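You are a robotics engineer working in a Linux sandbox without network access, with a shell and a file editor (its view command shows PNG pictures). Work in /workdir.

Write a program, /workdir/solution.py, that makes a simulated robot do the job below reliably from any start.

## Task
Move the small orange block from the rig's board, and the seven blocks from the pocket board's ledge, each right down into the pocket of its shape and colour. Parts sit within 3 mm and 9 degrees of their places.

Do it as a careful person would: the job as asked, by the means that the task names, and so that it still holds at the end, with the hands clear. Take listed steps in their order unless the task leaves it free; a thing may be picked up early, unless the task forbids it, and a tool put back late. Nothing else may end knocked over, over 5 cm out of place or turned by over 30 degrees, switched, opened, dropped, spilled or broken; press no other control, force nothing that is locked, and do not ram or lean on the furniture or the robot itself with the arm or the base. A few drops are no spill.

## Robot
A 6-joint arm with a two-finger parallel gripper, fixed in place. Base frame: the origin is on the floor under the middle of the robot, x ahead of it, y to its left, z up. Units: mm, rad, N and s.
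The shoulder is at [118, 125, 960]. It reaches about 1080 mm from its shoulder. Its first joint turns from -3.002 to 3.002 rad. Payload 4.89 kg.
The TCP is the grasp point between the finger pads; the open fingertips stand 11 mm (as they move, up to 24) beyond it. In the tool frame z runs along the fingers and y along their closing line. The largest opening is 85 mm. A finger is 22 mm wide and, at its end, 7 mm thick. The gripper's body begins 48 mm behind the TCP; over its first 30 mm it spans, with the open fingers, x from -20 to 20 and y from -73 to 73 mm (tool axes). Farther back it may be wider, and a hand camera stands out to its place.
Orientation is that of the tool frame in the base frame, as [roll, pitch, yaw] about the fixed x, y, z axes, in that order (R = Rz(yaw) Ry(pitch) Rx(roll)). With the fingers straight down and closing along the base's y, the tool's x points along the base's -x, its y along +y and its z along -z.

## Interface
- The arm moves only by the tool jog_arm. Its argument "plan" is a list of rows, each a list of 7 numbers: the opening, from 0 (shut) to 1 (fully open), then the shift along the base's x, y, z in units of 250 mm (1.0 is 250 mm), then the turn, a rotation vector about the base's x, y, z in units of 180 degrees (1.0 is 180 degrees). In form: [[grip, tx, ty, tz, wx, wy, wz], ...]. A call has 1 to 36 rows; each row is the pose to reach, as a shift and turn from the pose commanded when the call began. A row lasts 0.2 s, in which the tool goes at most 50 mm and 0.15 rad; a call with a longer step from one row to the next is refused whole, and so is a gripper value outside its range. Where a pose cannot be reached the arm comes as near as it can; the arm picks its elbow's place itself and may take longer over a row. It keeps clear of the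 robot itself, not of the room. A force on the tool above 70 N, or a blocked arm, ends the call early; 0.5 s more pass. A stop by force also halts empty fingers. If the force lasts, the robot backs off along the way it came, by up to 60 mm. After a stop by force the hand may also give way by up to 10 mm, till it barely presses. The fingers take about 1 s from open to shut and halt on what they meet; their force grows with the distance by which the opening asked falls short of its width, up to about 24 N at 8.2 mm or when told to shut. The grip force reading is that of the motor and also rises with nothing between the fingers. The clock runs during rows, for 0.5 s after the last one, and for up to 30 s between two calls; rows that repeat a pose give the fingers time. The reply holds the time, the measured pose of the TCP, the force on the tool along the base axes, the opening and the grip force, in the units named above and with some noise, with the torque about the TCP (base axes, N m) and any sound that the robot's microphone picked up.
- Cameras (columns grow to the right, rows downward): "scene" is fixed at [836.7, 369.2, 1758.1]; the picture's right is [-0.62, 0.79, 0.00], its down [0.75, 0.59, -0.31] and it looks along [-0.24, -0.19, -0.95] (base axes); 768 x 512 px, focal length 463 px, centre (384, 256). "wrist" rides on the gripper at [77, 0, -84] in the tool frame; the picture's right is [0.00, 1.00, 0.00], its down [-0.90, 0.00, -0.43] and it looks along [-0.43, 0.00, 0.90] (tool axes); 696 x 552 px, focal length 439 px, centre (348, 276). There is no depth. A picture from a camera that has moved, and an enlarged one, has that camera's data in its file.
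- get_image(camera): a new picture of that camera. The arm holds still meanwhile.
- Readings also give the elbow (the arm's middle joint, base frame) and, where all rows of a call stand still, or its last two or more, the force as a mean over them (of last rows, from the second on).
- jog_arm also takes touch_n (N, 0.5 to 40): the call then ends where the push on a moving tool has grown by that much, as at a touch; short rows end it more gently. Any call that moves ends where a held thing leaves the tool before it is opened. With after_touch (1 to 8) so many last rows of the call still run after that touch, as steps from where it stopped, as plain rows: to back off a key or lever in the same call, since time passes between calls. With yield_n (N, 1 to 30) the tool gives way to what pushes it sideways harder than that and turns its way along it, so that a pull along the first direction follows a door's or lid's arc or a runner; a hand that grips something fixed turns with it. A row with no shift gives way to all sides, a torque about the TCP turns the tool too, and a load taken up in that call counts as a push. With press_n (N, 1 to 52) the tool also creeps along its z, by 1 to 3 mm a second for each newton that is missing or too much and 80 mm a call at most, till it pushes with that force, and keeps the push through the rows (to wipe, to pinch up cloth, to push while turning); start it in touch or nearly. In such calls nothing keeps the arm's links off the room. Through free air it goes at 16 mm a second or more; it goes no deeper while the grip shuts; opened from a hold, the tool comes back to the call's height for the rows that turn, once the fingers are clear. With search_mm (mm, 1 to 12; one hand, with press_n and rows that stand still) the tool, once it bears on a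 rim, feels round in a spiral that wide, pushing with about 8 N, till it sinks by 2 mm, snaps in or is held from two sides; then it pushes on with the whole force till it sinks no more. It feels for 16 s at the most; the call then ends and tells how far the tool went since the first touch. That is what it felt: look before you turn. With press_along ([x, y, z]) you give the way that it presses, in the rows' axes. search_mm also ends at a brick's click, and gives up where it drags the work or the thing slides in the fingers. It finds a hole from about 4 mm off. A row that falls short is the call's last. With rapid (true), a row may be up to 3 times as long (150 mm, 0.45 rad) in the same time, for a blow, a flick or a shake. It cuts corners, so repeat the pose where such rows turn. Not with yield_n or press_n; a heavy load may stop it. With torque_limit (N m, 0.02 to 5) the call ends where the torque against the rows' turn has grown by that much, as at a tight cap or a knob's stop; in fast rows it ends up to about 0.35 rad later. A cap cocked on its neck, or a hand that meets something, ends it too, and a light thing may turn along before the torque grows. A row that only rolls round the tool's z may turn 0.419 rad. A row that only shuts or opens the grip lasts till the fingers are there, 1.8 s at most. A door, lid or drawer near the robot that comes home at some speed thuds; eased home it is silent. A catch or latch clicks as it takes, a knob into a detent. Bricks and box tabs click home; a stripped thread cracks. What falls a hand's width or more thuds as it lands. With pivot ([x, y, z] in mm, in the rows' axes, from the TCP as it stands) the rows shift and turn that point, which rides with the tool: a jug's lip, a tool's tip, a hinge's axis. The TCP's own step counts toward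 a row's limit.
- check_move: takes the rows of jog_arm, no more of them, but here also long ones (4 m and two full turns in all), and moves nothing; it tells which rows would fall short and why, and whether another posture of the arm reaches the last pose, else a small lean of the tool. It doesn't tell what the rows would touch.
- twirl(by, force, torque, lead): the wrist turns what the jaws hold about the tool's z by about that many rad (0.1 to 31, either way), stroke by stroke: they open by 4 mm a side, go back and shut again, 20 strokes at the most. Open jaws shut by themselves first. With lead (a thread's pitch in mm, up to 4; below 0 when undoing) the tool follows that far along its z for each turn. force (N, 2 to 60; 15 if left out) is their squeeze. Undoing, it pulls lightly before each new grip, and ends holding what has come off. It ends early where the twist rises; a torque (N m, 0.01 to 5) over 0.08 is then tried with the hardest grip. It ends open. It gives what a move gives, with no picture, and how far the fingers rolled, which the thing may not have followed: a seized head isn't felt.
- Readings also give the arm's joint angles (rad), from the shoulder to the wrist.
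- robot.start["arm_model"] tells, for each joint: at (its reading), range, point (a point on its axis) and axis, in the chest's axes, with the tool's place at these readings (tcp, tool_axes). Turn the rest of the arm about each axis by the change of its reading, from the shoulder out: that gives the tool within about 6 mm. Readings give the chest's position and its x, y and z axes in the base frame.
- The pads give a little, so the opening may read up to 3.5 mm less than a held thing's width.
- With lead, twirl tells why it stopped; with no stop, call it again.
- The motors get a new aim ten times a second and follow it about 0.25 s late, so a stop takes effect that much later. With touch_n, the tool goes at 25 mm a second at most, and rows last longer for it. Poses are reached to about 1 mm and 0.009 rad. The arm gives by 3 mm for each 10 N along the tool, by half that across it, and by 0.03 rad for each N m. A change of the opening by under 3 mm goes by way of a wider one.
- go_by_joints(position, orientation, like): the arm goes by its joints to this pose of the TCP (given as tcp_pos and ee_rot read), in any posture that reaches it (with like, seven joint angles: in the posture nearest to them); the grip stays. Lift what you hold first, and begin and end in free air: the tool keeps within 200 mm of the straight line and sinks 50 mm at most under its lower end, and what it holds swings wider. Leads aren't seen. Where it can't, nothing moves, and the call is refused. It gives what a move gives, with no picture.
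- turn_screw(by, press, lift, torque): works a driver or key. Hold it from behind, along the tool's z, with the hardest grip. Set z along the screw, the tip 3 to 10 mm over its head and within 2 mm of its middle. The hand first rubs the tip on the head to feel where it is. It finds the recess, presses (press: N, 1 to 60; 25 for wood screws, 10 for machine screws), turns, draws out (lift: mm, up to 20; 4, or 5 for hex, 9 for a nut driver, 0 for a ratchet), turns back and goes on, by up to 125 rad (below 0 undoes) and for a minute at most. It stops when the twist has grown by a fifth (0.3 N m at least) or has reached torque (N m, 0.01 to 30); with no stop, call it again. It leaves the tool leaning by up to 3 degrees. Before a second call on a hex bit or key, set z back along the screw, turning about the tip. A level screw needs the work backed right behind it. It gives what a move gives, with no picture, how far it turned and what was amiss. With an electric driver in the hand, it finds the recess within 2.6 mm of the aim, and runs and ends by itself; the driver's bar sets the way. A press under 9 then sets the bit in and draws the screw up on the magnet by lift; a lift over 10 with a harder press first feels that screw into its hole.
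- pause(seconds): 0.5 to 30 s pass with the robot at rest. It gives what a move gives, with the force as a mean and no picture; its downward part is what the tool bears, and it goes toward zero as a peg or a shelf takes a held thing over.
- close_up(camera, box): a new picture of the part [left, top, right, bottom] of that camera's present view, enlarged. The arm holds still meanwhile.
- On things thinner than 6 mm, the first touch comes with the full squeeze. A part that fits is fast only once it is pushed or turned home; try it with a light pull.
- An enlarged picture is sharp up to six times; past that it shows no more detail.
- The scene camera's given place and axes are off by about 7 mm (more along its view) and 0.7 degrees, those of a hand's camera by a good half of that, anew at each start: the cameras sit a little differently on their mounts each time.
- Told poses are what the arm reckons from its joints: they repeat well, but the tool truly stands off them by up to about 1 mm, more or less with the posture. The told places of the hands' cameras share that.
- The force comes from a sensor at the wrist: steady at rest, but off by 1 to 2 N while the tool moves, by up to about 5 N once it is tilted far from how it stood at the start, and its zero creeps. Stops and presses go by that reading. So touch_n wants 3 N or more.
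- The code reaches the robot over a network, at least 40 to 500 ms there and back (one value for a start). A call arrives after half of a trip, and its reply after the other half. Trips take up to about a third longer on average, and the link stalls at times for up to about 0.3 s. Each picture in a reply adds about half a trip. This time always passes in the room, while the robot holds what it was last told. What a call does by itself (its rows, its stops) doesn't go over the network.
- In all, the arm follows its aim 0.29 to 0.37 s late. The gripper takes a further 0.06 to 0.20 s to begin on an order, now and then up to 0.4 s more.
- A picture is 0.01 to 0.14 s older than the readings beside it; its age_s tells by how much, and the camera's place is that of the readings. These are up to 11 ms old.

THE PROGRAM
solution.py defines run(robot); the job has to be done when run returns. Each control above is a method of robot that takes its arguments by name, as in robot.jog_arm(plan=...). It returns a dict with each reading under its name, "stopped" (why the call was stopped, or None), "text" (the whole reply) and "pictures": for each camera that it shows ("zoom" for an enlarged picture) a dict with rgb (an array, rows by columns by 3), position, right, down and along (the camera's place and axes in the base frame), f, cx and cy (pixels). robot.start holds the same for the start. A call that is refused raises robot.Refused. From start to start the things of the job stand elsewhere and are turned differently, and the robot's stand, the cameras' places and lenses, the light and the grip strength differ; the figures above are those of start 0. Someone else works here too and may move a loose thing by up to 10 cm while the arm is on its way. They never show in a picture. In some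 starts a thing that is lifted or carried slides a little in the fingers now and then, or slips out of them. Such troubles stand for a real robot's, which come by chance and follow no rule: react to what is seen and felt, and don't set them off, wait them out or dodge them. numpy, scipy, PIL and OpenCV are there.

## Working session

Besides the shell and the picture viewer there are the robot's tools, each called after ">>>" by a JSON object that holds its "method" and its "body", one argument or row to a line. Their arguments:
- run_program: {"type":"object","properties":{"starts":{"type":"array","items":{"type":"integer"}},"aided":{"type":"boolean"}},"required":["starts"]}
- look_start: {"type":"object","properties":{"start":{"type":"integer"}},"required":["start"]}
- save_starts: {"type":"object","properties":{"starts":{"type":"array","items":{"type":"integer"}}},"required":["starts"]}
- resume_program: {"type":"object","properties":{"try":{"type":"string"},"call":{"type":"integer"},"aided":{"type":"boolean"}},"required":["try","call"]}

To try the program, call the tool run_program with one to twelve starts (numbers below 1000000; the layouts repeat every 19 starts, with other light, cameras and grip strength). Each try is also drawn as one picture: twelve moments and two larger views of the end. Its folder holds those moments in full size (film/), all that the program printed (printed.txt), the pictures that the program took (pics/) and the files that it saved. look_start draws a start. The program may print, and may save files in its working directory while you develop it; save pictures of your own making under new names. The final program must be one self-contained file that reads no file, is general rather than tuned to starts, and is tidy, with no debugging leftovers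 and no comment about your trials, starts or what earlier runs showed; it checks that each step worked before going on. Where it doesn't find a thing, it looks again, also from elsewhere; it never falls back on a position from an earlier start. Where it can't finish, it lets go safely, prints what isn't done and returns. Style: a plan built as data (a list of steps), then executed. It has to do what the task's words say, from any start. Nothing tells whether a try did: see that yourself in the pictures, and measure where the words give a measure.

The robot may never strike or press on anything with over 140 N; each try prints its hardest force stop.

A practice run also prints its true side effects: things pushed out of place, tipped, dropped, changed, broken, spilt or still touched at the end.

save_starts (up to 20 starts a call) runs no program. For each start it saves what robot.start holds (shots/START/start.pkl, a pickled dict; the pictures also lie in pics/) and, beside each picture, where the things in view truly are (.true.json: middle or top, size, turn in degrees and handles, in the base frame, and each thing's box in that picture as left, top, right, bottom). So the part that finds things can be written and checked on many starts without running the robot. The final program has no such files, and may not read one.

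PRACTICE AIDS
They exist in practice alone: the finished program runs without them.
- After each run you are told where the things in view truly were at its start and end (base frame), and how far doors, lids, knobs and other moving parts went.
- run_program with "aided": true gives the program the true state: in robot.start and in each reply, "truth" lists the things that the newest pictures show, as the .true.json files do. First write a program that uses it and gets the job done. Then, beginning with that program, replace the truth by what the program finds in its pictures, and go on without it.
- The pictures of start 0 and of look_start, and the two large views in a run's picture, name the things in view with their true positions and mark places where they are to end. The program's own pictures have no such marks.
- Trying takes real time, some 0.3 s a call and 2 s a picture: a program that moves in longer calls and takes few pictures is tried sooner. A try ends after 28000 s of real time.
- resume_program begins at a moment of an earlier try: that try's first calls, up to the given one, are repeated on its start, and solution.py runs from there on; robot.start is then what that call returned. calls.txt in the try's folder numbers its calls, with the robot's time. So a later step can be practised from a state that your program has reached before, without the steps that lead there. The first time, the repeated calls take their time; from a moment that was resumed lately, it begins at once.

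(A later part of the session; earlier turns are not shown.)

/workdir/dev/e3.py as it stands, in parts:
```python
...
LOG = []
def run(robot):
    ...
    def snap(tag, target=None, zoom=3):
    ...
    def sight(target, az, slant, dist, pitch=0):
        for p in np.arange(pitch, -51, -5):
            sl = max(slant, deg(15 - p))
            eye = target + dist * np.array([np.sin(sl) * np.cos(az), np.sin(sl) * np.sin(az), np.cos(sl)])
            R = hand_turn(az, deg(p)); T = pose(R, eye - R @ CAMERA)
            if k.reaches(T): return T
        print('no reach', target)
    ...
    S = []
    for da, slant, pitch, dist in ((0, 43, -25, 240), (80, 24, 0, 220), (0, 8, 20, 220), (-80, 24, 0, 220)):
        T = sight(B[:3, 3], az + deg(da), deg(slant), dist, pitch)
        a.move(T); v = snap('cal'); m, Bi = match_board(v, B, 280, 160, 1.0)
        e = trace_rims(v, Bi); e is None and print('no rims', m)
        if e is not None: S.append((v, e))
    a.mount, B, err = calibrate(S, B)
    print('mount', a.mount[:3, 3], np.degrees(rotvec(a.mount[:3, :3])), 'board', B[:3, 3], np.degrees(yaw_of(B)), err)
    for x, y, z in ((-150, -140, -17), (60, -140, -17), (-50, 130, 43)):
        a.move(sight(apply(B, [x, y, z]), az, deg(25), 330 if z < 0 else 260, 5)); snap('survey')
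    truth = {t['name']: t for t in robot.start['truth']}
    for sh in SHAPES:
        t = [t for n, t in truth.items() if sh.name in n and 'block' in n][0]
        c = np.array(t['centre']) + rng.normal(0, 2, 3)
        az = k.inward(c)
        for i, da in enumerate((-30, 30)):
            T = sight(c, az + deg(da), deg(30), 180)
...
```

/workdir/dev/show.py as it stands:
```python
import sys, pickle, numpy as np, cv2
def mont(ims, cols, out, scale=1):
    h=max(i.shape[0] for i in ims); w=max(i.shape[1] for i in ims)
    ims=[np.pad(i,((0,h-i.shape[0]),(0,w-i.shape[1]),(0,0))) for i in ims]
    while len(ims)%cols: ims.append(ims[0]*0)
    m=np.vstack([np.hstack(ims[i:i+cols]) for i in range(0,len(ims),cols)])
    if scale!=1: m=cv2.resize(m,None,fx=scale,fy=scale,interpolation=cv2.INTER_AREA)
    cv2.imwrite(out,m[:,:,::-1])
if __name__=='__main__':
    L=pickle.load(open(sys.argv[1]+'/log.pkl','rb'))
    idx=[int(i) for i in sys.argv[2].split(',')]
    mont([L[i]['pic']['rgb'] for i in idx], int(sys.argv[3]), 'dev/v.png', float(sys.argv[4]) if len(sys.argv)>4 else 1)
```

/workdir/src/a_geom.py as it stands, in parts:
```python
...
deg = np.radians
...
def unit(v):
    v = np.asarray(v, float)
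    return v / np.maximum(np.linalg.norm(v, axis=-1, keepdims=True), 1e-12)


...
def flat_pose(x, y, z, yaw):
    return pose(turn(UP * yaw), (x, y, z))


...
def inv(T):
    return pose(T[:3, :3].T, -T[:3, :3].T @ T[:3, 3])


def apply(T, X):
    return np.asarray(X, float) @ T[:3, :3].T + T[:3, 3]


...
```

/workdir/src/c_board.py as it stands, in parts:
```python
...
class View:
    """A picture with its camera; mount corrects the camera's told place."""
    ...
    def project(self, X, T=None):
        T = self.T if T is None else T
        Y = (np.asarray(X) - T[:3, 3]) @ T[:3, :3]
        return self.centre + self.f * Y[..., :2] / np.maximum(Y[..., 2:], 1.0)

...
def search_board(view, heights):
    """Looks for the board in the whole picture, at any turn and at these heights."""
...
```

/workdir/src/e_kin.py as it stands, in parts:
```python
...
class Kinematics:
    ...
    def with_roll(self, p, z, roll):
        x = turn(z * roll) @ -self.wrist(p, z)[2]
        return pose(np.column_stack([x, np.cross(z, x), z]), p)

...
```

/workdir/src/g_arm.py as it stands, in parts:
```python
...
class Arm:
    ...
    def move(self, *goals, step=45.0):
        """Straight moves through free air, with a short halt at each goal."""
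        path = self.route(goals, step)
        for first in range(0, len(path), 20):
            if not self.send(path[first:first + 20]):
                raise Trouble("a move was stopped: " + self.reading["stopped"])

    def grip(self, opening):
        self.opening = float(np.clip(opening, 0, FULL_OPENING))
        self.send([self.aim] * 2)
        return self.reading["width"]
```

>>> {"method": "run_program", "body": {
  "starts": [17,2,5,8,9,11,16,18,13,10],
  "aided": true
}}

```text
start 17: the program ran to its end; ended at 74 s after 51 calls; force stops 0; side effects: none; picture: runs/006_start17/film.png
truly, at the start (base frame, mm): small orange block middle [742.0, 725.0, 833.0], turned 95.0 degrees; green six-sided block middle [468.0, 631.0, 779.0], turned 16.0 degrees; blue round block middle [508.0, 460.0, 773.0], turned 95.0 degrees; red oblong block middle [452.0, 543.0, 773.0], turned 6.0 degrees; yellow diamond block middle [589.0, 503.0, 779.0], turned 101.0 degrees; purple five-sided block middle [584.0, 402.0, 773.0], turned -78.0 degrees; white tapered block middle [682.0, 418.0, 779.0], turned 71.0 degrees; pink half-round block middle [713.0, 268.0, 773.0], turned -4.0 degrees; flat digital scale tare button middle [890.0, 332.0, 779.0], slid to -0.0 (shut 0.0, open 2.0); brass hex nut middle [969.0, 234.0, 785.0], turned -43.0 degrees; M8 thread gauge middle [969.0, 234.0, 777.0], turned -43.0 degrees
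truly, at the end (base frame, mm): small orange block middle [742.0, 725.0, 833.0], turned 95.0 degrees; green six-sided block middle [468.0, 631.0, 779.0], turned 16.0 degrees; blue round block middle [508.0, 460.0, 773.0], turned 95.0 degrees; red oblong block middle [452.0, 543.0, 773.0], turned 6.0 degrees; yellow diamond block middle [589.0, 503.0, 779.0], turned 101.0 degrees; purple five-sided block middle [584.0, 402.0, 773.0], turned -78.0 degrees; white tapered block middle [682.0, 418.0, 779.0], turned 71.0 degrees; pink half-round block middle [713.0, 268.0, 773.0], turned -4.0 degrees; flat digital scale tare button middle [890.0, 332.0, 779.0], slid to -0.0 (shut 0.0, open 2.0); brass hex nut middle [969.0, 234.0, 785.0], turned -43.0 degrees; M8 thread gauge middle [969.0, 234.0, 777.0], turned -43.0 degrees; flat digital scale middle [912.0, 432.0, 769.0], turned -45.0 degrees; M6 thread gauge middle [1025.0, 177.0, 777.0], turned -46.0 degrees; bench sponge middle [1082.0, 347.0, 776.0]; red reject tray middle [605.0, 659.0, 774.0], turned -45.0 degrees; thin hex bolt middle [1101.0, 102.0, 778.0], turned -45.0 degrees
truly, parts that move: flat digital scale tare button slides from 0 (shut) to 2 (open) mm: -0 at the start, -0 to -0 on the way, -0 at the end
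mount [5.286 0.236 1.865] [ 0.216 -0.701  0.151] board [710.455 527.258 777.44 ] -45.367993491748855 0.16168592837682147

start 2: the program ran to its end; ended at 76 s after 51 calls; force stops 0; side effects: none; picture: runs/006_start2/film.png
truly, at the start (base frame, mm): small orange block middle [672.0, 578.0, 833.0], turned 51.0 degrees; green six-sided block middle [265.0, 428.0, 773.0], turned -118.0 degrees; blue round block middle [413.0, 503.0, 779.0], turned -57.0 degrees; red oblong block middle [468.0, 397.0, 777.0], turned 5.0 degrees; yellow diamond block middle [411.0, 362.0, 773.0], turned -92.0 degrees; purple five-sided block middle [500.0, 358.0, 773.0], turned 18.0 degrees; white tapered block middle [550.0, 274.0, 773.0], turned -160.0 degrees; pink half-round block middle [615.0, 258.0, 776.0], turned -112.0 degrees; flat digital scale tare button middle [784.0, 226.0, 779.0], slid to -0.0 (shut 0.0, open 2.0); brass hex nut middle [863.0, 127.0, 785.0], turned -43.0 degrees; M8 thread gauge middle [863.0, 127.0, 777.0], turned -43.0 degrees; flat digital scale middle [806.0, 325.0, 769.0], turned -45.0 degrees; M6 thread gauge middle [919.0, 71.0, 777.0], turned -46.0 degrees
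truly, at the end (base frame, mm): small orange block middle [672.0, 578.0, 833.0], turned 51.0 degrees; green six-sided block middle [265.0, 428.0, 773.0], turned -118.0 degrees; blue round block middle [413.0, 503.0, 779.0], turned -57.0 degrees; red oblong block middle [468.0, 397.0, 777.0], turned 5.0 degrees; yellow diamond block middle [411.0, 362.0, 773.0], turned -92.0 degrees; purple five-sided block middle [500.0, 358.0, 773.0], turned 18.0 degrees; white tapered block middle [550.0, 274.0, 773.0], turned -160.0 degrees; pink half-round block middle [615.0, 258.0, 776.0], turned -112.0 degrees; flat digital scale tare button middle [784.0, 226.0, 779.0], slid to -0.0 (shut 0.0, open 2.0); flat digital scale middle [806.0, 325.0, 769.0], turned -45.0 degrees; red reject tray middle [499.0, 553.0, 774.0], turned -45.0 degrees; green pass tray middle [445.0, 607.0, 774.0], turned -45.0 degrees
truly, parts that move: flat digital scale tare button slides from 0 (shut) to 2 (open) mm: -0 at the start, -0 to -0 on the way, -0 at the end
mount [-0.542  1.93   0.215] [0.705 0.277 0.002] board [603.606 420.689 777.01 ] -44.755350220476906 0.1320089867307163

start 5: the program ran to its end; ended at 75 s after 51 calls; force stops 0; side effects: none; picture: runs/006_start5/film.png
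truly, at the start (base frame, mm): small orange block middle [790.0, 595.0, 833.0], turned -130.0 degrees; green six-sided block middle [462.0, 483.0, 773.0], turned -115.0 degrees; blue round block middle [590.0, 477.0, 773.0], turned -106.0 degrees; red oblong block middle [551.0, 381.0, 773.0], turned 46.0 degrees; yellow diamond block middle [600.0, 362.0, 773.0], turned -9.0 degrees; purple five-sided block middle [682.0, 383.0, 770.0], turned 108.0 degrees; white tapered block middle [746.0, 378.0, 779.0], turned 40.0 degrees; pink half-round block middle [746.0, 310.0, 770.0], turned 136.0 degrees
truly, at the end (base frame, mm): small orange block middle [790.0, 595.0, 833.0], turned -130.0 degrees; green six-sided block middle [462.0, 483.0, 773.0], turned -115.0 degrees; blue round block middle [590.0, 477.0, 773.0], turned -106.0 degrees; red oblong block middle [551.0, 381.0, 773.0], turned 46.0 degrees; yellow diamond block middle [600.0, 362.0, 773.0], turned -9.0 degrees; purple five-sided block middle [682.0, 383.0, 770.0], turned 108.0 degrees; white tapered block middle [746.0, 378.0, 779.0], turned 40.0 degrees; pink half-round block middle [746.0, 310.0, 770.0], turned 136.0 degrees; flat digital scale tare button middle [961.0, 261.0, 779.0], slid to -0.0 (shut 0.0, open 2.0); flat digital scale middle [983.0, 361.0, 769.0], turned -45.0 degrees; red reject tray middle [676.0, 588.0, 774.0], turned -45.0 degrees; green pass tray middle [622.0, 643.0, 774.0], turned -45.0 degrees; bench sponge middle [1153.0, 276.0, 776.0]
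truly, parts that move: flat digital scale tare button slides from 0 (shut) to 2 (open) mm: -0 at the start, -0 to -0 on the way, -0 at the end
mount [-1.113  2.695  9.645] [ 0.025 -0.394 -0.198] board [780.815 454.806 774.99 ] -45.12657935876702 0.12286049421795504

start 8: the program ran to its end; ended at 98 s after 51 calls; force stops 0; side effects: none; picture: runs/006_start8/film.png
truly, at the start (base frame, mm): small orange block middle [773.0, 559.0, 833.0], turned 104.0 degrees; green six-sided block middle [470.0, 335.0, 773.0], turned 131.0 degrees; blue round block middle [531.0, 446.0, 779.0], turned -50.0 degrees; red oblong block middle [485.0, 402.0, 773.0], turned -74.0 degrees; yellow diamond block middle [558.0, 267.0, 773.0], turned -159.0 degrees; purple five-sided block middle [646.0, 349.0, 779.0], turned 95.0 degrees; white tapered block middle [685.0, 238.0, 771.0], turned 127.0 degrees; pink half-round block middle [746.0, 146.0, 773.0], turned -16.0 degrees; flat digital scale tare button middle [890.0, 191.0, 779.0], slid to -0.0 (shut 0.0, open 2.0)
truly, at the end (base frame, mm): small orange block middle [773.0, 559.0, 833.0], turned 104.0 degrees; green six-sided block middle [470.0, 335.0, 773.0], turned 131.0 degrees; blue round block middle [531.0, 446.0, 779.0], turned -50.0 degrees; red oblong block middle [485.0, 402.0, 773.0], turned -74.0 degrees; yellow diamond block middle [558.0, 267.0, 773.0], turned -159.0 degrees; purple five-sided block middle [646.0, 349.0, 779.0], turned 95.0 degrees; white tapered block middle [685.0, 238.0, 771.0], turned 127.0 degrees; pink half-round block middle [746.0, 146.0, 773.0], turned -16.0 degrees; flat digital scale tare button middle [890.0, 191.0, 779.0], slid to -0.0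 (shut 0.0, open 2.0); brass hex nut middle [969.0, 92.0, 785.0], turned -43.0 degrees; flat digital scale middle [912.0, 290.0, 769.0], turned -45.0 degrees; M8 thread gauge middle [969.0, 92.0, 777.0], turned -43.0 degrees; M6 thread gauge middle [1025.0, 36.0, 777.0], turned -46.0 degrees; bench sponge middle [1082.0, 205.0, 776.0]; red reject tray middle [605.0, 518.0, 774.0], turned -45.0 degrees; thin hex bolt middle [1101.0, -40.0, 778.0], turned -45.0 degrees
truly, parts that move: flat digital scale tare button slides from 0 (shut) to 2 (open) mm: -0 at the start, -0 to -0 on the way, -0 at the end
mount [ 3.018 -0.766  4.962] [ 0.178 -0.039 -0.2  ] board [710.686 385.158 776.841] -44.76554449654252 0.14973249961387755

start 9: the program ran to its end; ended at 73 s after 51 calls; force stops 0; side effects: none; picture: runs/006_start9/film.png
truly, at the start (base frame, mm): small orange block middle [656.0, 617.0, 833.0], turned -118.0 degrees; green six-sided block middle [371.0, 391.0, 773.0], turned 67.0 degrees; blue round block middle [463.0, 471.0, 777.0], turned 178.0 degrees; red oblong block middle [467.0, 342.0, 773.0], turned 175.0 degrees; yellow diamond block middle [571.0, 290.0, 773.0], turned 87.0 degrees; purple five-sided block middle [580.0, 415.0, 779.0], turned -59.0 degrees; white tapered block middle [652.0, 347.0, 779.0], turned 142.0 degrees; pink half-round block middle [660.0, 233.0, 773.0], turned 24.0 degrees
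truly, at the end (base frame, mm): small orange block middle [656.0, 617.0, 833.0], turned -118.0 degrees; green six-sided block middle [371.0, 391.0, 773.0], turned 67.0 degrees; blue round block middle [463.0, 471.0, 777.0], turned 178.0 degrees; red oblong block middle [467.0, 342.0, 773.0], turned 175.0 degrees; yellow diamond block middle [571.0, 290.0, 773.0], turned 87.0 degrees; purple five-sided block middle [580.0, 415.0, 779.0], turned -59.0 degrees; white tapered block middle [652.0, 347.0, 779.0], turned 142.0 degrees; pink half-round block middle [660.0, 233.0, 773.0], turned 24.0 degrees; flat digital scale tare button middle [855.0, 226.0, 779.0], slid to -0.0 (shut 0.0, open 2.0); flat digital scale middle [877.0, 325.0, 769.0], turned -45.0 degrees; red reject tray middle [570.0, 553.0, 774.0], turned -45.0 degrees; green pass tray middle [515.0, 607.0, 774.0], turned -45.0 degrees
truly, parts that move: flat digital scale tare button slides from 0 (shut) to 2 (open) mm: -0 at the start, -0 to -0 on the way, -0 at the end
mount [-0.708 -0.84   5.887] [-0.273 -0.253 -0.174] board [674.291 419.809 777.133] -44.99883889758571 0.10685415400050897

start 11: the program ran to its end; ended at 78 s after 51 calls; force stops 0; side effects: none; picture: runs/006_start11/film.png
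truly, at the start (base frame, mm): small orange block middle [682.0, 660.0, 833.0], turned -97.0 degrees; green six-sided block middle [358.0, 405.0, 773.0], turned -141.0 degrees; blue round block middle [389.0, 526.0, 773.0], turned -45.0 degrees; red oblong block middle [379.0, 451.0, 773.0], turned -123.0 degrees; yellow diamond block middle [516.0, 488.0, 779.0], turned -60.0 degrees; purple five-sided block middle [466.0, 394.0, 773.0], turned 6.0 degrees; white tapered block middle [501.0, 353.0, 773.0], turned 118.0 degrees; pink half-round block middle [583.0, 235.0, 773.0], turned 40.0 degrees; red reject tray middle [535.0, 588.0, 774.0], turned -45.0 degrees
truly, at the end (base frame, mm): small orange block middle [682.0, 660.0, 833.0], turned -97.0 degrees; green six-sided block middle [358.0, 405.0, 773.0], turned -141.0 degrees; blue round block middle [389.0, 526.0, 773.0], turned -45.0 degrees; red oblong block middle [379.0, 451.0, 773.0], turned -123.0 degrees; yellow diamond block middle [516.0, 488.0, 779.0], turned -60.0 degrees; purple five-sided block middle [466.0, 394.0, 773.0], turned 6.0 degrees; white tapered block middle [501.0, 353.0, 773.0], turned 118.0 degrees; pink half-round block middle [583.0, 235.0, 773.0], turned 40.0 degrees; flat digital scale tare button middle [820.0, 261.0, 779.0], slid to -0.0 (shut 0.0, open 2.0); flat digital scale middle [841.0, 361.0, 769.0], turned -45.0 degrees; brass hex nut middle [898.0, 163.0, 785.0], turned -43.0 degrees; M8 thread gauge middle [898.0, 163.0, 777.0], turned -43.0 degrees; red reject tray middle [535.0, 588.0, 774.0], turned -45.0 degrees; M6 thread gauge middle [955.0, 106.0, 777.0], turned -46.0 degrees; green pass tray middle [480.0, 643.0, 774.0], turned -45.0 degrees
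truly, parts that move: flat digital scale tare button slides from 0 (shut) to 2 (open) mm: -0 at the start, -0 to -0 on the way, -0 at the end
mount [-0.738  2.807 -2.033] [ 0.061 -0.135 -0.23 ] board [640.002 454.661 776.4  ] -45.01741584478767 0.15050705698787403

start 16: the program ran to its end; ended at 71 s after 51 calls; force stops 0; side effects: none; picture: runs/006_start16/film.png
truly, at the start (base frame, mm): small orange block middle [681.0, 531.0, 833.0], turned -70.0 degrees; green six-sided block middle [322.0, 467.0, 773.0], turned -24.0 degrees; blue round block middle [436.0, 492.0, 779.0], turned 74.0 degrees; red oblong block middle [484.0, 305.0, 773.0], turned 101.0 degrees; yellow diamond block middle [459.0, 396.0, 773.0], turned -100.0 degrees; purple five-sided block middle [557.0, 357.0, 779.0], turned -48.0 degrees; white tapered block middle [577.0, 281.0, 769.0], turned -153.0 degrees; pink half-round block middle [579.0, 227.0, 773.0], turned 34.0 degrees; flat digital scale tare button middle [820.0, 190.0, 779.0], slid to -0.0 (shut 0.0, open 2.0); flat digital scale middle [841.0, 290.0, 769.0], turned -45.0 degrees
truly, at the end (base frame, mm): small orange block middle [681.0, 531.0, 833.0], turned -70.0 degrees; green six-sided block middle [322.0, 467.0, 773.0], turned -24.0 degrees; blue round block middle [436.0, 492.0, 779.0], turned 74.0 degrees; red oblong block middle [484.0, 305.0, 773.0], turned 101.0 degrees; yellow diamond block middle [459.0, 396.0, 773.0], turned -100.0 degrees; purple five-sided block middle [557.0, 357.0, 779.0], turned -48.0 degrees; white tapered block middle [577.0, 281.0, 769.0], turned -153.0 degrees; pink half-round block middle [579.0, 227.0, 773.0], turned 34.0 degrees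; flat digital scale tare button middle [820.0, 190.0, 779.0], slid to -0.0 (shut 0.0, open 2.0); flat digital scale middle [841.0, 290.0, 769.0], turned -45.0 degrees; red reject tray middle [535.0, 518.0, 774.0], turned -45.0 degrees; brass hex nut middle [898.0, 92.0, 785.0], turned -43.0 degrees; M8 thread gauge middle [898.0, 92.0, 777.0], turned -43.0 degrees; green pass tray middle [480.0, 572.0, 774.0], turned -45.0 degrees; M6 thread gauge middle [955.0, 35.0, 777.0], turned -46.0 degrees
truly, parts that move: flat digital scale tare button slides from 0 (shut) to 2 (open) mm: -0 at the start, -0 to -0 on the way, -0 at the end
mount [ 3.225 -0.619 -1.712] [-0.091 -0.007 -0.289] board [639.653 385.249 776.862] -44.948727890384106 0.1426108948242585

start 18: the program ran to its end; ended at 94 s after 51 calls; force stops 0; side effects: none; picture: runs/006_start18/film.png
truly, at the start (base frame, mm): small orange block middle [772.0, 589.0, 833.0], turned -15.0 degrees; green six-sided block middle [446.0, 485.0, 773.0], turned -100.0 degrees; blue round block middle [576.0, 496.0, 779.0], turned 156.0 degrees; red oblong block middle [508.0, 410.0, 773.0], turned -66.0 degrees; yellow diamond block middle [662.0, 328.0, 770.0], turned -179.0 degrees; purple five-sided block middle [644.0, 260.0, 773.0], turned -16.0 degrees; white tapered block middle [602.0, 308.0, 773.0], turned 54.0 degrees; pink half-round block middle [792.0, 240.0, 773.0], turned 8.0 degrees; undersize washer middle [383.0, 705.0, 765.0], turned -45.0 degrees
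truly, at the end (base frame, mm): small orange block middle [772.0, 589.0, 833.0], turned -15.0 degrees; green six-sided block middle [446.0, 485.0, 773.0], turned -100.0 degrees; blue round block middle [576.0, 496.0, 779.0], turned 156.0 degrees; red oblong block middle [508.0, 410.0, 773.0], turned -66.0 degrees; yellow diamond block middle [662.0, 328.0, 770.0], turned -179.0 degrees; purple five-sided block middle [644.0, 260.0, 773.0], turned -16.0 degrees; white tapered block middle [602.0, 308.0, 773.0], turned 54.0 degrees; pink half-round block middle [792.0, 240.0, 773.0], turned 8.0 degrees; flat digital scale middle [948.0, 325.0, 769.0], turned -45.0 degrees; M8 thread gauge middle [1004.0, 127.0, 777.0], turned -43.0 degrees; bench sponge middle [1117.0, 240.0, 776.0]; red reject tray middle [641.0, 553.0, 774.0], turned -45.0 degrees; green pass tray middle [586.0, 607.0, 774.0], turned -45.0 degrees
mount [ 0.275 -0.776  0.724] [-0.262 -0.053 -0.185] board [746.352 418.833 776.148] -45.00203806032829 0.16059208737471903

start 13: the program ran to its end; ended at 73 s after 51 calls; force stops 0; side effects: none; picture: runs/006_start13/film.png
truly, at the start (base frame, mm): small orange block middle [664.0, 572.0, 833.0], turned 165.0 degrees; green six-sided block middle [398.0, 349.0, 773.0], turned 105.0 degrees; blue round block middle [475.0, 410.0, 779.0], turned -46.0 degrees; red oblong block middle [462.0, 318.0, 773.0], turned 23.0 degrees; yellow diamond block middle [517.0, 288.0, 773.0], turned 99.0 degrees; purple five-sided block middle [581.0, 240.0, 773.0], turned -128.0 degrees; white tapered block middle [580.0, 173.0, 773.0], turned -100.0 degrees; pink half-round block middle [662.0, 262.0, 779.0], turned 146.0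 degrees; flat digital scale tare button middle [855.0, 155.0, 779.0], slid to -0.0 (shut 0.0, open 2.0)
truly, at the end (base frame, mm): small orange block middle [664.0, 572.0, 833.0], turned 165.0 degrees; green six-sided block middle [398.0, 349.0, 773.0], turned 105.0 degrees; blue round block middle [475.0, 410.0, 779.0], turned -46.0 degrees; red oblong block middle [462.0, 318.0, 773.0], turned 23.0 degrees; yellow diamond block middle [517.0, 288.0, 773.0], turned 99.0 degrees; purple five-sided block middle [581.0, 240.0, 773.0], turned -128.0 degrees; white tapered block middle [580.0, 173.0, 773.0], turned -100.0 degrees; pink half-round block middle [662.0, 262.0, 779.0], turned 146.0 degrees; flat digital scale tare button middle [855.0, 155.0, 779.0], slid to -0.0 (shut 0.0, open 2.0); flat digital scale middle [877.0, 255.0, 769.0], turned -45.0 degrees; red reject tray middle [570.0, 482.0, 774.0], turned -45.0 degrees; green pass tray middle [515.0, 537.0, 774.0], turned -45.0 degrees; orange loom wire middle [797.0, 637.0, 836.0]; black loom wire middle [791.0, 641.0, 835.0]; yellow loom wire middle [805.0, 638.0, 834.0]; short hex bolt middle [594.0, 682.0, 826.0], turned 148.0 degrees
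truly, parts that move: flat digital scale tare button slides from 0 (shut) to 2 (open) mm: -0 at the start, -0 to -0 on the way, -0 at the end
mount [ 7.459 -1.216 -5.551] [0.196 0.347 0.178] board [674.475 350.13  776.618] -45.11605420829645 0.10176680076490435

start 10: the program ran to its end; ended at 73 s after 51 calls; force stops 0; side effects: none; picture: runs/006_start10/film.png
truly, at the start (base frame, mm): small orange block middle [532.0, 559.0, 833.0], turned -99.0 degrees; green six-sided block middle [263.0, 418.0, 773.0], turned 66.0 degrees; blue round block middle [383.0, 482.0, 779.0], turned -152.0 degrees; red oblong block middle [336.0, 380.0, 773.0], turned -98.0 degrees; yellow diamond block middle [363.0, 344.0, 773.0], turned -134.0 degrees; purple five-sided block middle [390.0, 302.0, 773.0], turned -167.0 degrees; white tapered block middle [325.0, 304.0, 773.0], turned 131.0 degrees; pink half-round block middle [524.0, 192.0, 773.0], turned 19.0 degrees; black hex nut middle [179.0, 698.0, 767.0], turned -25.0 degrees; undersize washer middle [206.0, 670.0, 765.0], turned -45.0 degrees; thin hex bolt middle [147.0, 725.0, 768.0], turned 33.0 degrees; blue goods tray middle [191.0, 714.0, 771.0], turned -45.0 degrees; large washer middle [233.0, 700.0, 765.0], turned -45.0 degrees; long hex bolt middle [176.0, 757.0, 769.0], turned 55.0 degrees; pen middle [53.0, 831.0, 765.0], turned -49.0 degrees; clear lot key middle [181.0, 844.0, 804.0], slid to -0.0 (shut 0.0, open 4.0)
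truly, at the end (base frame, mm): small orange block middle [532.0, 559.0, 833.0], turned -99.0 degrees; green six-sided block middle [263.0, 418.0, 773.0], turned 66.0 degrees; blue round block middle [383.0, 482.0, 779.0], turned -152.0 degrees; red oblong block middle [336.0, 380.0, 773.0], turned -98.0 degrees; yellow diamond block middle [363.0, 344.0, 773.0], turned -134.0 degrees; purple five-sided block middle [390.0, 302.0, 773.0], turned -167.0 degrees; white tapered block middle [325.0, 304.0, 773.0], turned 131.0 degrees; pink half-round block middle [524.0, 192.0, 773.0], turned 19.0 degrees; flat digital scale tare button middle [749.0, 190.0, 779.0], slid to -0.0 (shut 0.0, open 2.0); flat digital scale middle [771.0, 290.0, 769.0], turned -45.0 degrees; brass hex nut middle [827.0, 92.0, 785.0], turned -43.0 degrees; M8 thread gauge middle [827.0, 92.0, 777.0], turned -43.0 degrees; red reject tray middle [464.0, 518.0, 774.0], turned -45.0 degrees; M6 thread gauge middle [884.0, 35.0, 777.0], turned -46.0 degrees; green pass tray middle [409.0, 572.0, 774.0], turned -45.0 degrees; bench sponge middle [940.0, 205.0, 776.0]
truly, parts that move: clear lot key slides from 0 (shut) to 4 (open) mm: -0 at the start, -0 to -0 on the way, -0 at the end; flat digital scale tare button slides from 0 (shut) to 2 (open) mm: -0 at the start, -0 to -0 on the way, -0 at the end
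mount [ 0.72  -0.563 -4.985] [0.199 0.087 0.216] board [568.125 384.16  777.132] -45.04665597286015 0.11194462392634842
```

```bash
cd /workdir
cat > dev/lib.py <<'E'
import pickle, time, glob, sys, json, os
sys.path.insert(0,'/workdir/dev')
from show import mont
for _f in sorted(glob.glob('/workdir/src/*.py')): exec(compile(open(_f).read(),_f,'exec'))
np.set_printoptions(suppress=True, precision=2, linewidth=170)
DATA={1:'runs/005_start1',**{s:f'runs/006_start{s}' for s in (17,2,5,8,9,11,16,18,13,10)}}
def load(s): return pickle.load(open('/workdir/'+DATA[s]+'/log.pkl','rb'))
E
cat > dev/t3.py <<'E'
from lib import *
ims=[]
for s in (5,13,10):
    L=load(s)['log']
    ims+=[L[i]['pic']['rgb'] for i in (5,6,7,9)]
mont(ims,4,'dev/v.png',.62)
for s in range(19):
    t=json.load(open(f'shots/{s}/pics/000_scene.true.json'))['things']
    d=pickle.load(open(f'shots/{s}/start.pkl','rb'))
    m,T=search_board(View(d['pictures']['scene']),[777])
    p=T[:2,3]; g=np.round((p-(568.9,384.4))/35.355)*35.355+(568.9,384.4)
    B=flat_pose(*g,777,deg(-45))
    print(s,g.round(),(p-g).round(),' '.join(f"{x['name'].split()[-3][:3]}{apply(inv(B),x['centre'])[:2].round().astype(int)}" for x in t if 'block' in x['name']), 'oyaw',[(x['yaw']+45)%90 for x in t if 'orange block' in x['name']])
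E
python3 dev/t3.py
```

```text
0 [746. 349.] [  2. -10.] sma[-49 162] gre[-283 -222] blu[-248 -143] red[-155 -133] yel[ -92 -213] pur[  41 -170] whi[ 77 -80] pin[ -19 -242] oyaw [13.0]
1 [640. 384.] [-12.   7.] sma[-76 124] gre[-226 -176] blu[-168 -183] red[-168 -134] yel[-100 -197] pur[-17 -81] whi[  37 -180] pin[  38 -243] oyaw [60.0]
2 [604. 420.] [-0. -5.] sma[-64 160] gre[-246 -234] blu[-194  -76] red[ -80 -112] yel[ -96 -177] pur[ -30 -117] whi[  65 -141] pin[ 122 -107] oyaw [6.0]
3 [675. 490.] [ 8. -3.] sma[-75 151] gre[-290 -176] blu[-197 -205] red[ -38 -167] yel[-46 -71] pur[ -68 -217] whi[  9 -95] pin[  47 -263] oyaw [48.0]
4 [675. 278.] [-9.  8.] sma[-94 166] gre[-191 -190] blu[-221  -93] red[-28 -71] yel[  -1 -160] pur[ -55 -152] whi[  65 -185] pin[  21 -225] oyaw [84.0]
5 [781. 455.] [-7. 11.] sma[-93 105] gre[-245 -206] blu[-151 -120] red[-110 -215] yel[ -62 -194] pur[ -19 -121] whi[ 30 -79] pin[  78 -127] oyaw [5.0]
6 [675. 349.] [ -3. -11.] sma[-98 134] gre[-199 -191] blu[-134 -221] red[-181  -92] yel[ -16 -101] pur[ 29 -71] whi[  41 -165] pin[  -9 -234] oyaw [25.0]
7 [675. 349.] [13. -1.] sma[-128  141] gre[-235 -216] blu[-194  -98] red[-127 -175] yel[ -34 -144] pur[-63 -69] whi[ -11 -212] pin[  98 -194] oyaw [29.0]
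8 [710. 384.] [-14.  -6.] sma[-79 168] gre[-135 -205] blu[-170  -83] red[-172 -147] yel[ -25 -191] pur[-20 -71] whi[  86 -121] pin[ 194 -143] oyaw [59.0]
9 [675. 420.] [4. 1.] sma[-153  126] gre[-195 -235] blu[-186 -114] red[ -92 -202] yel[  18 -165] pur[-64 -71] whi[ 35 -68] pin[ 121 -143] oyaw [17.0]
10 [569. 384.] [ 5. 11.] sma[-150   97] gre[-240 -193] blu[-200  -62] red[-162 -168] yel[-117 -174] pur[ -68 -185] whi[-116 -229] pin[ 104 -168] oyaw [36.0]
11 [640. 455.] [-8. -3.] sma[-115  175] gre[-164 -235] blu[-227 -127] red[-181 -187] yel[-111  -64] pur[ -80 -166] whi[ -26 -170] pin[ 116 -196] oyaw [38.0]
12 [746. 349.] [-2. -9.] sma[-80 126] gre[-331  -62] blu[-138 -223] red[-156  -78] yel[-179 -159] pur[  11 -142] whi[ 26 -98] pin[  50 -203] oyaw [70.0]
13 [675. 349.] [-9.  1.] sma[-165  150] gre[-196 -196] blu[-184  -98] red[-129 -173] yel[ -69 -155] pur[  11 -144] whi[  57 -192] pin[ 52 -71] oyaw [30.0]
14 [675. 349.] [ 4. -1.] sma[-58 141] gre[-303 -137] blu[-78 -68] red[-151 -221] yel[-127 -142] pur[ -31 -164] whi[  85 -173] pin[ 168 -154] oyaw [1.0]
15 [604. 490.] [-11.   4.] sma[-141  144] gre[-173 -233] blu[-196  -86] red[-191 -177] yel[-112 -155] pur[ -27 -161] whi[  46 -182] pin[220 -79] oyaw [70.0]
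16 [640. 349.] [1. 7.] sma[-99 158] gre[-308 -141] blu[-245  -43] red[ -79 -141] yel[-161  -95] pur[-64 -53] whi[  4 -92] pin[  43 -129] oyaw [65.0]
17 [710. 526.] [ 2. -8.] sma[-118  163] gre[-246  -97] blu[ -97 -190] red[-195 -171] yel[ -70 -102] pur[  -2 -177] whi[ 56 -96] pin[ 184 -180] oyaw [50.0]
18 [746. 420.] [-2.  8.] sma[-101  138] gre[-258 -166] blu[-174  -66] red[-161 -175] yel[   6 -124] pur[  41 -185] whi[ -23 -181] pin[160 -94] oyaw [30.0]
```

View /workdir/dev/v.png

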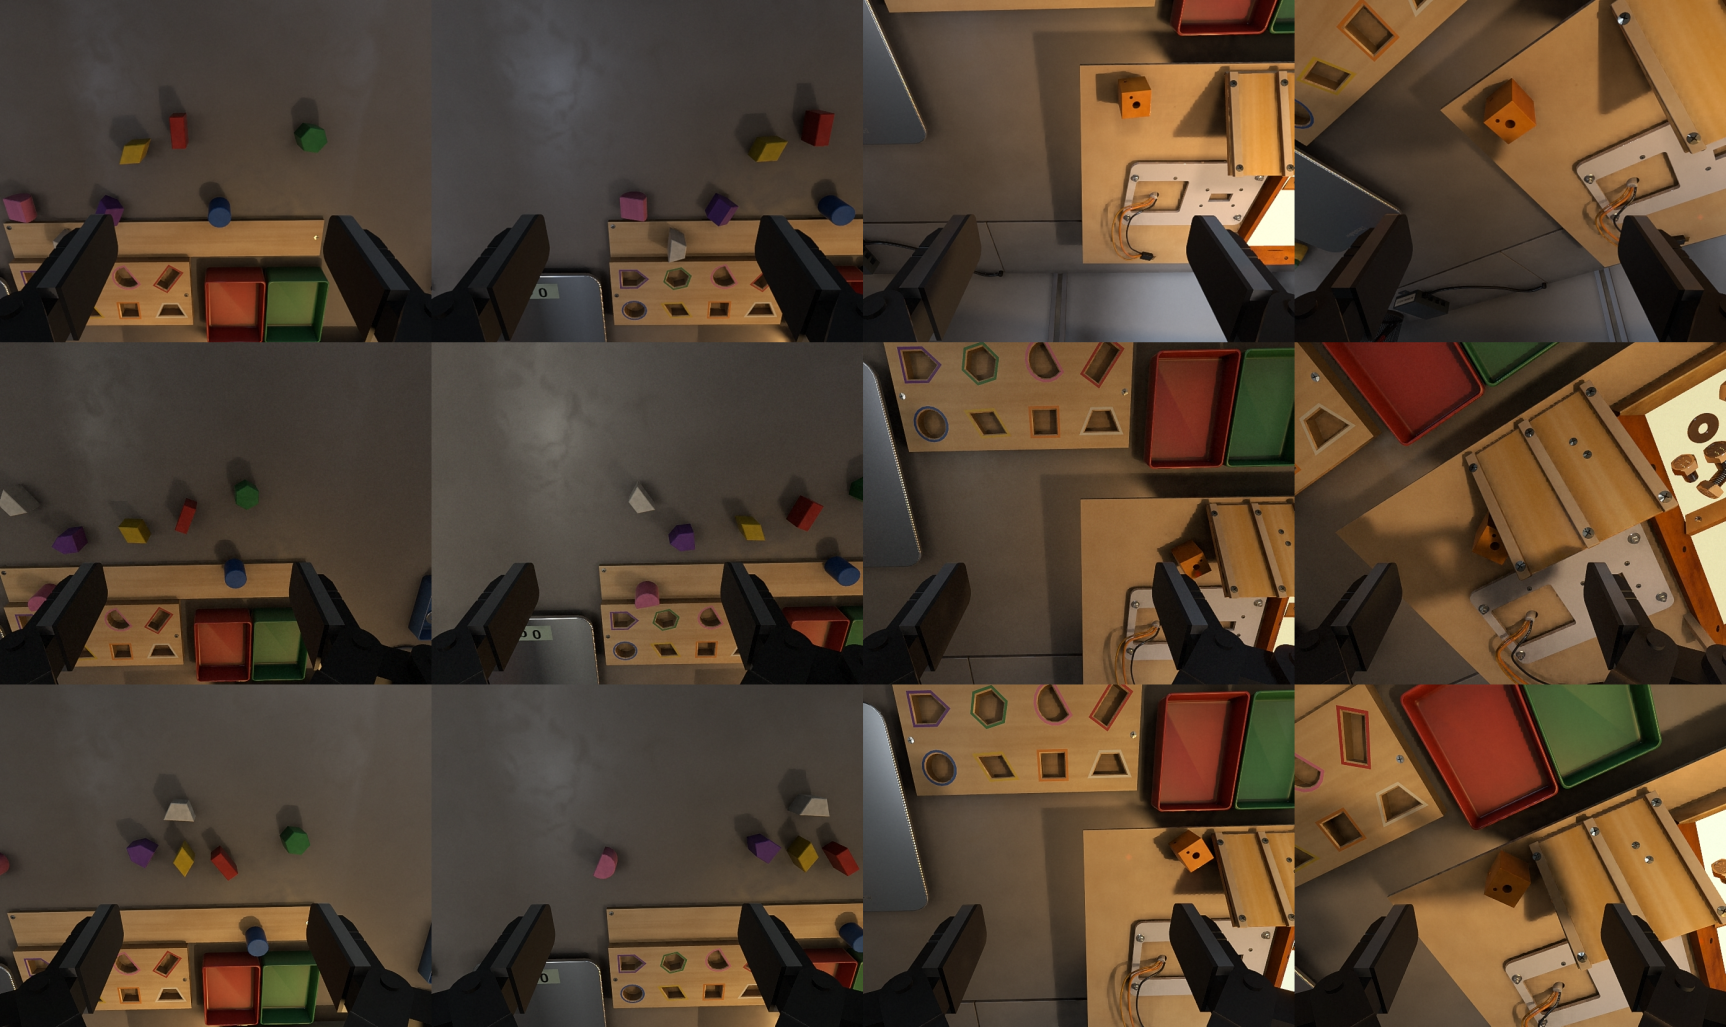

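```bash
cd /workdir; python3 - <<'E'
s=open('dev/e3.py').read()
i=s.index("    for x, y, z in ((-150, -140")
s=s[:i]+'''    for da, slant, pitch, dist, tgt in ((0, 25, 0, 260, (-170, 140, 60)), (70, 45, -10, 260, (-170, 140, 60)), (110, 55, -20, 270, (-170, 140, 60)), (35, 65, -30, 300, (-170, 140, 60)), (-10, 70, -35, 330, (-170, 140, 60)), (-40, 45, -10, 280, (-170, 140, 60)), (0, 85, -50, 450, (-250, 200, 200)), (40, 85, -50, 450, (-250, 200, 200))):
        T = sight(apply(B, tgt), az + deg(da), deg(slant), dist, pitch)
        if T is None: continue
        a.move(T); snap('rig')
    sc = View(robot.start['pictures']['scene'])
    p = apply(B, [60, -120, 330])
    z = B[:3, 0] * 0.0 + unit(B[:3, 0] * .75 - B[:3, 1] * -.66)
    for g, roll in ((85, np.pi / 2), (30, np.pi / 2), (30, 0)):
        T = k.with_roll(p, z, 0)
        x = T[:3, 0]; T = T @ flat_pose(0, 0, 0, 0)
        best = min((k.with_roll(p, z, r) for r in np.arange(-2.9, 2.9, .01)), key=lambda T: abs((T[:3, 0] if roll else T[:3, 1]) @ unit(sc.eye - apply(T, [0, 0, -80]))) + .01 * abs(k.roll(T)))
        a.move(best); a.grip(g)
        u = sc.project(apply(a.T, [0, 0, -100]))
        o = robot.close_up(camera='scene', box=[int(v) for v in (max(0, u[0] - 192), max(0, u[1] - 128), min(768, u[0] + 192), min(512, u[1] + 128))])
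        LOG.append(dict(tag='hand', pic=list(o['pictures'].values())[0], T=a.T, width=a.reading['width']))
    pickle.dump(dict(log=LOG, mount=a.mount, board=B, truth=robot.start['truth']), open('log.pkl', 'wb'))
'''
open('dev/e4.py','w').write(s)
E
cat src/a_geom.py src/b_parts.py src/c_board.py src/e_kin.py src/g_arm.py dev/e4.py > solution.py
```

```text
(no output)
```

>>> {"method": "run_program", "body": {
  "starts": [13],
  "aided": true
}}

```text
start 13: the program ran to its end; ended at 53 s after 34 calls; force stops 0; side effects: none; picture: runs/007_start13/film.png
truly, at the start (base frame, mm): small orange block middle [664.0, 572.0, 833.0], turned 165.0 degrees; green six-sided block middle [398.0, 349.0, 773.0], turned 105.0 degrees; blue round block middle [475.0, 410.0, 779.0], turned -46.0 degrees; red oblong block middle [462.0, 318.0, 773.0], turned 23.0 degrees; yellow diamond block middle [517.0, 288.0, 773.0], turned 99.0 degrees; purple five-sided block middle [581.0, 240.0, 773.0], turned -128.0 degrees; white tapered block middle [580.0, 173.0, 773.0], turned -100.0 degrees; pink half-round block middle [662.0, 262.0, 779.0], turned 146.0 degrees; flat digital scale tare button middle [855.0, 155.0, 779.0], slid to -0.0 (shut 0.0, open 2.0)
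truly, at the end (base frame, mm): small orange block middle [664.0, 572.0, 833.0], turned 165.0 degrees; green six-sided block middle [398.0, 349.0, 773.0], turned 105.0 degrees; blue round block middle [475.0, 410.0, 779.0], turned -46.0 degrees; red oblong block middle [462.0, 318.0, 773.0], turned 23.0 degrees; yellow diamond block middle [517.0, 288.0, 773.0], turned 99.0 degrees; purple five-sided block middle [581.0, 240.0, 773.0], turned -128.0 degrees; white tapered block middle [580.0, 173.0, 773.0], turned -100.0 degrees; pink half-round block middle [662.0, 262.0, 779.0], turned 146.0 degrees; flat digital scale tare button middle [855.0, 155.0, 779.0], slid to -0.0 (shut 0.0, open 2.0); flat digital scale middle [877.0, 255.0, 769.0], turned -45.0 degrees; red reject tray middle [570.0, 482.0, 774.0], turned -45.0 degrees
truly, parts that move: flat digital scale tare button slides from 0 (shut) to 2 (open) mm: -0 at the start, -0 to -0 on the way, -0 at the end
mount [ 7.002 -1.088 -5.877] [0.193 0.447 0.034] board [674.552 350.106 776.793] -44.9608687698135 0.10901449305261837
no reach [653.189 569.294 836.793]
```

```bash
cd /workdir; cat > dev/t4.py <<'E'
from lib import *
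D=pickle.load(open('runs/007_start13/log.pkl','rb')); L=D['log']
ims=[np.clip(255*(l['pic']['rgb']/255.)**.7,0,255).astype(np.uint8) for l in L[5:]]
print(len(ims))
mont(ims[:4],2,'dev/v.png'); mont(ims[4:],3,'dev/v2.png',.75)
E
python3 dev/t4.py
```

```text
10
```

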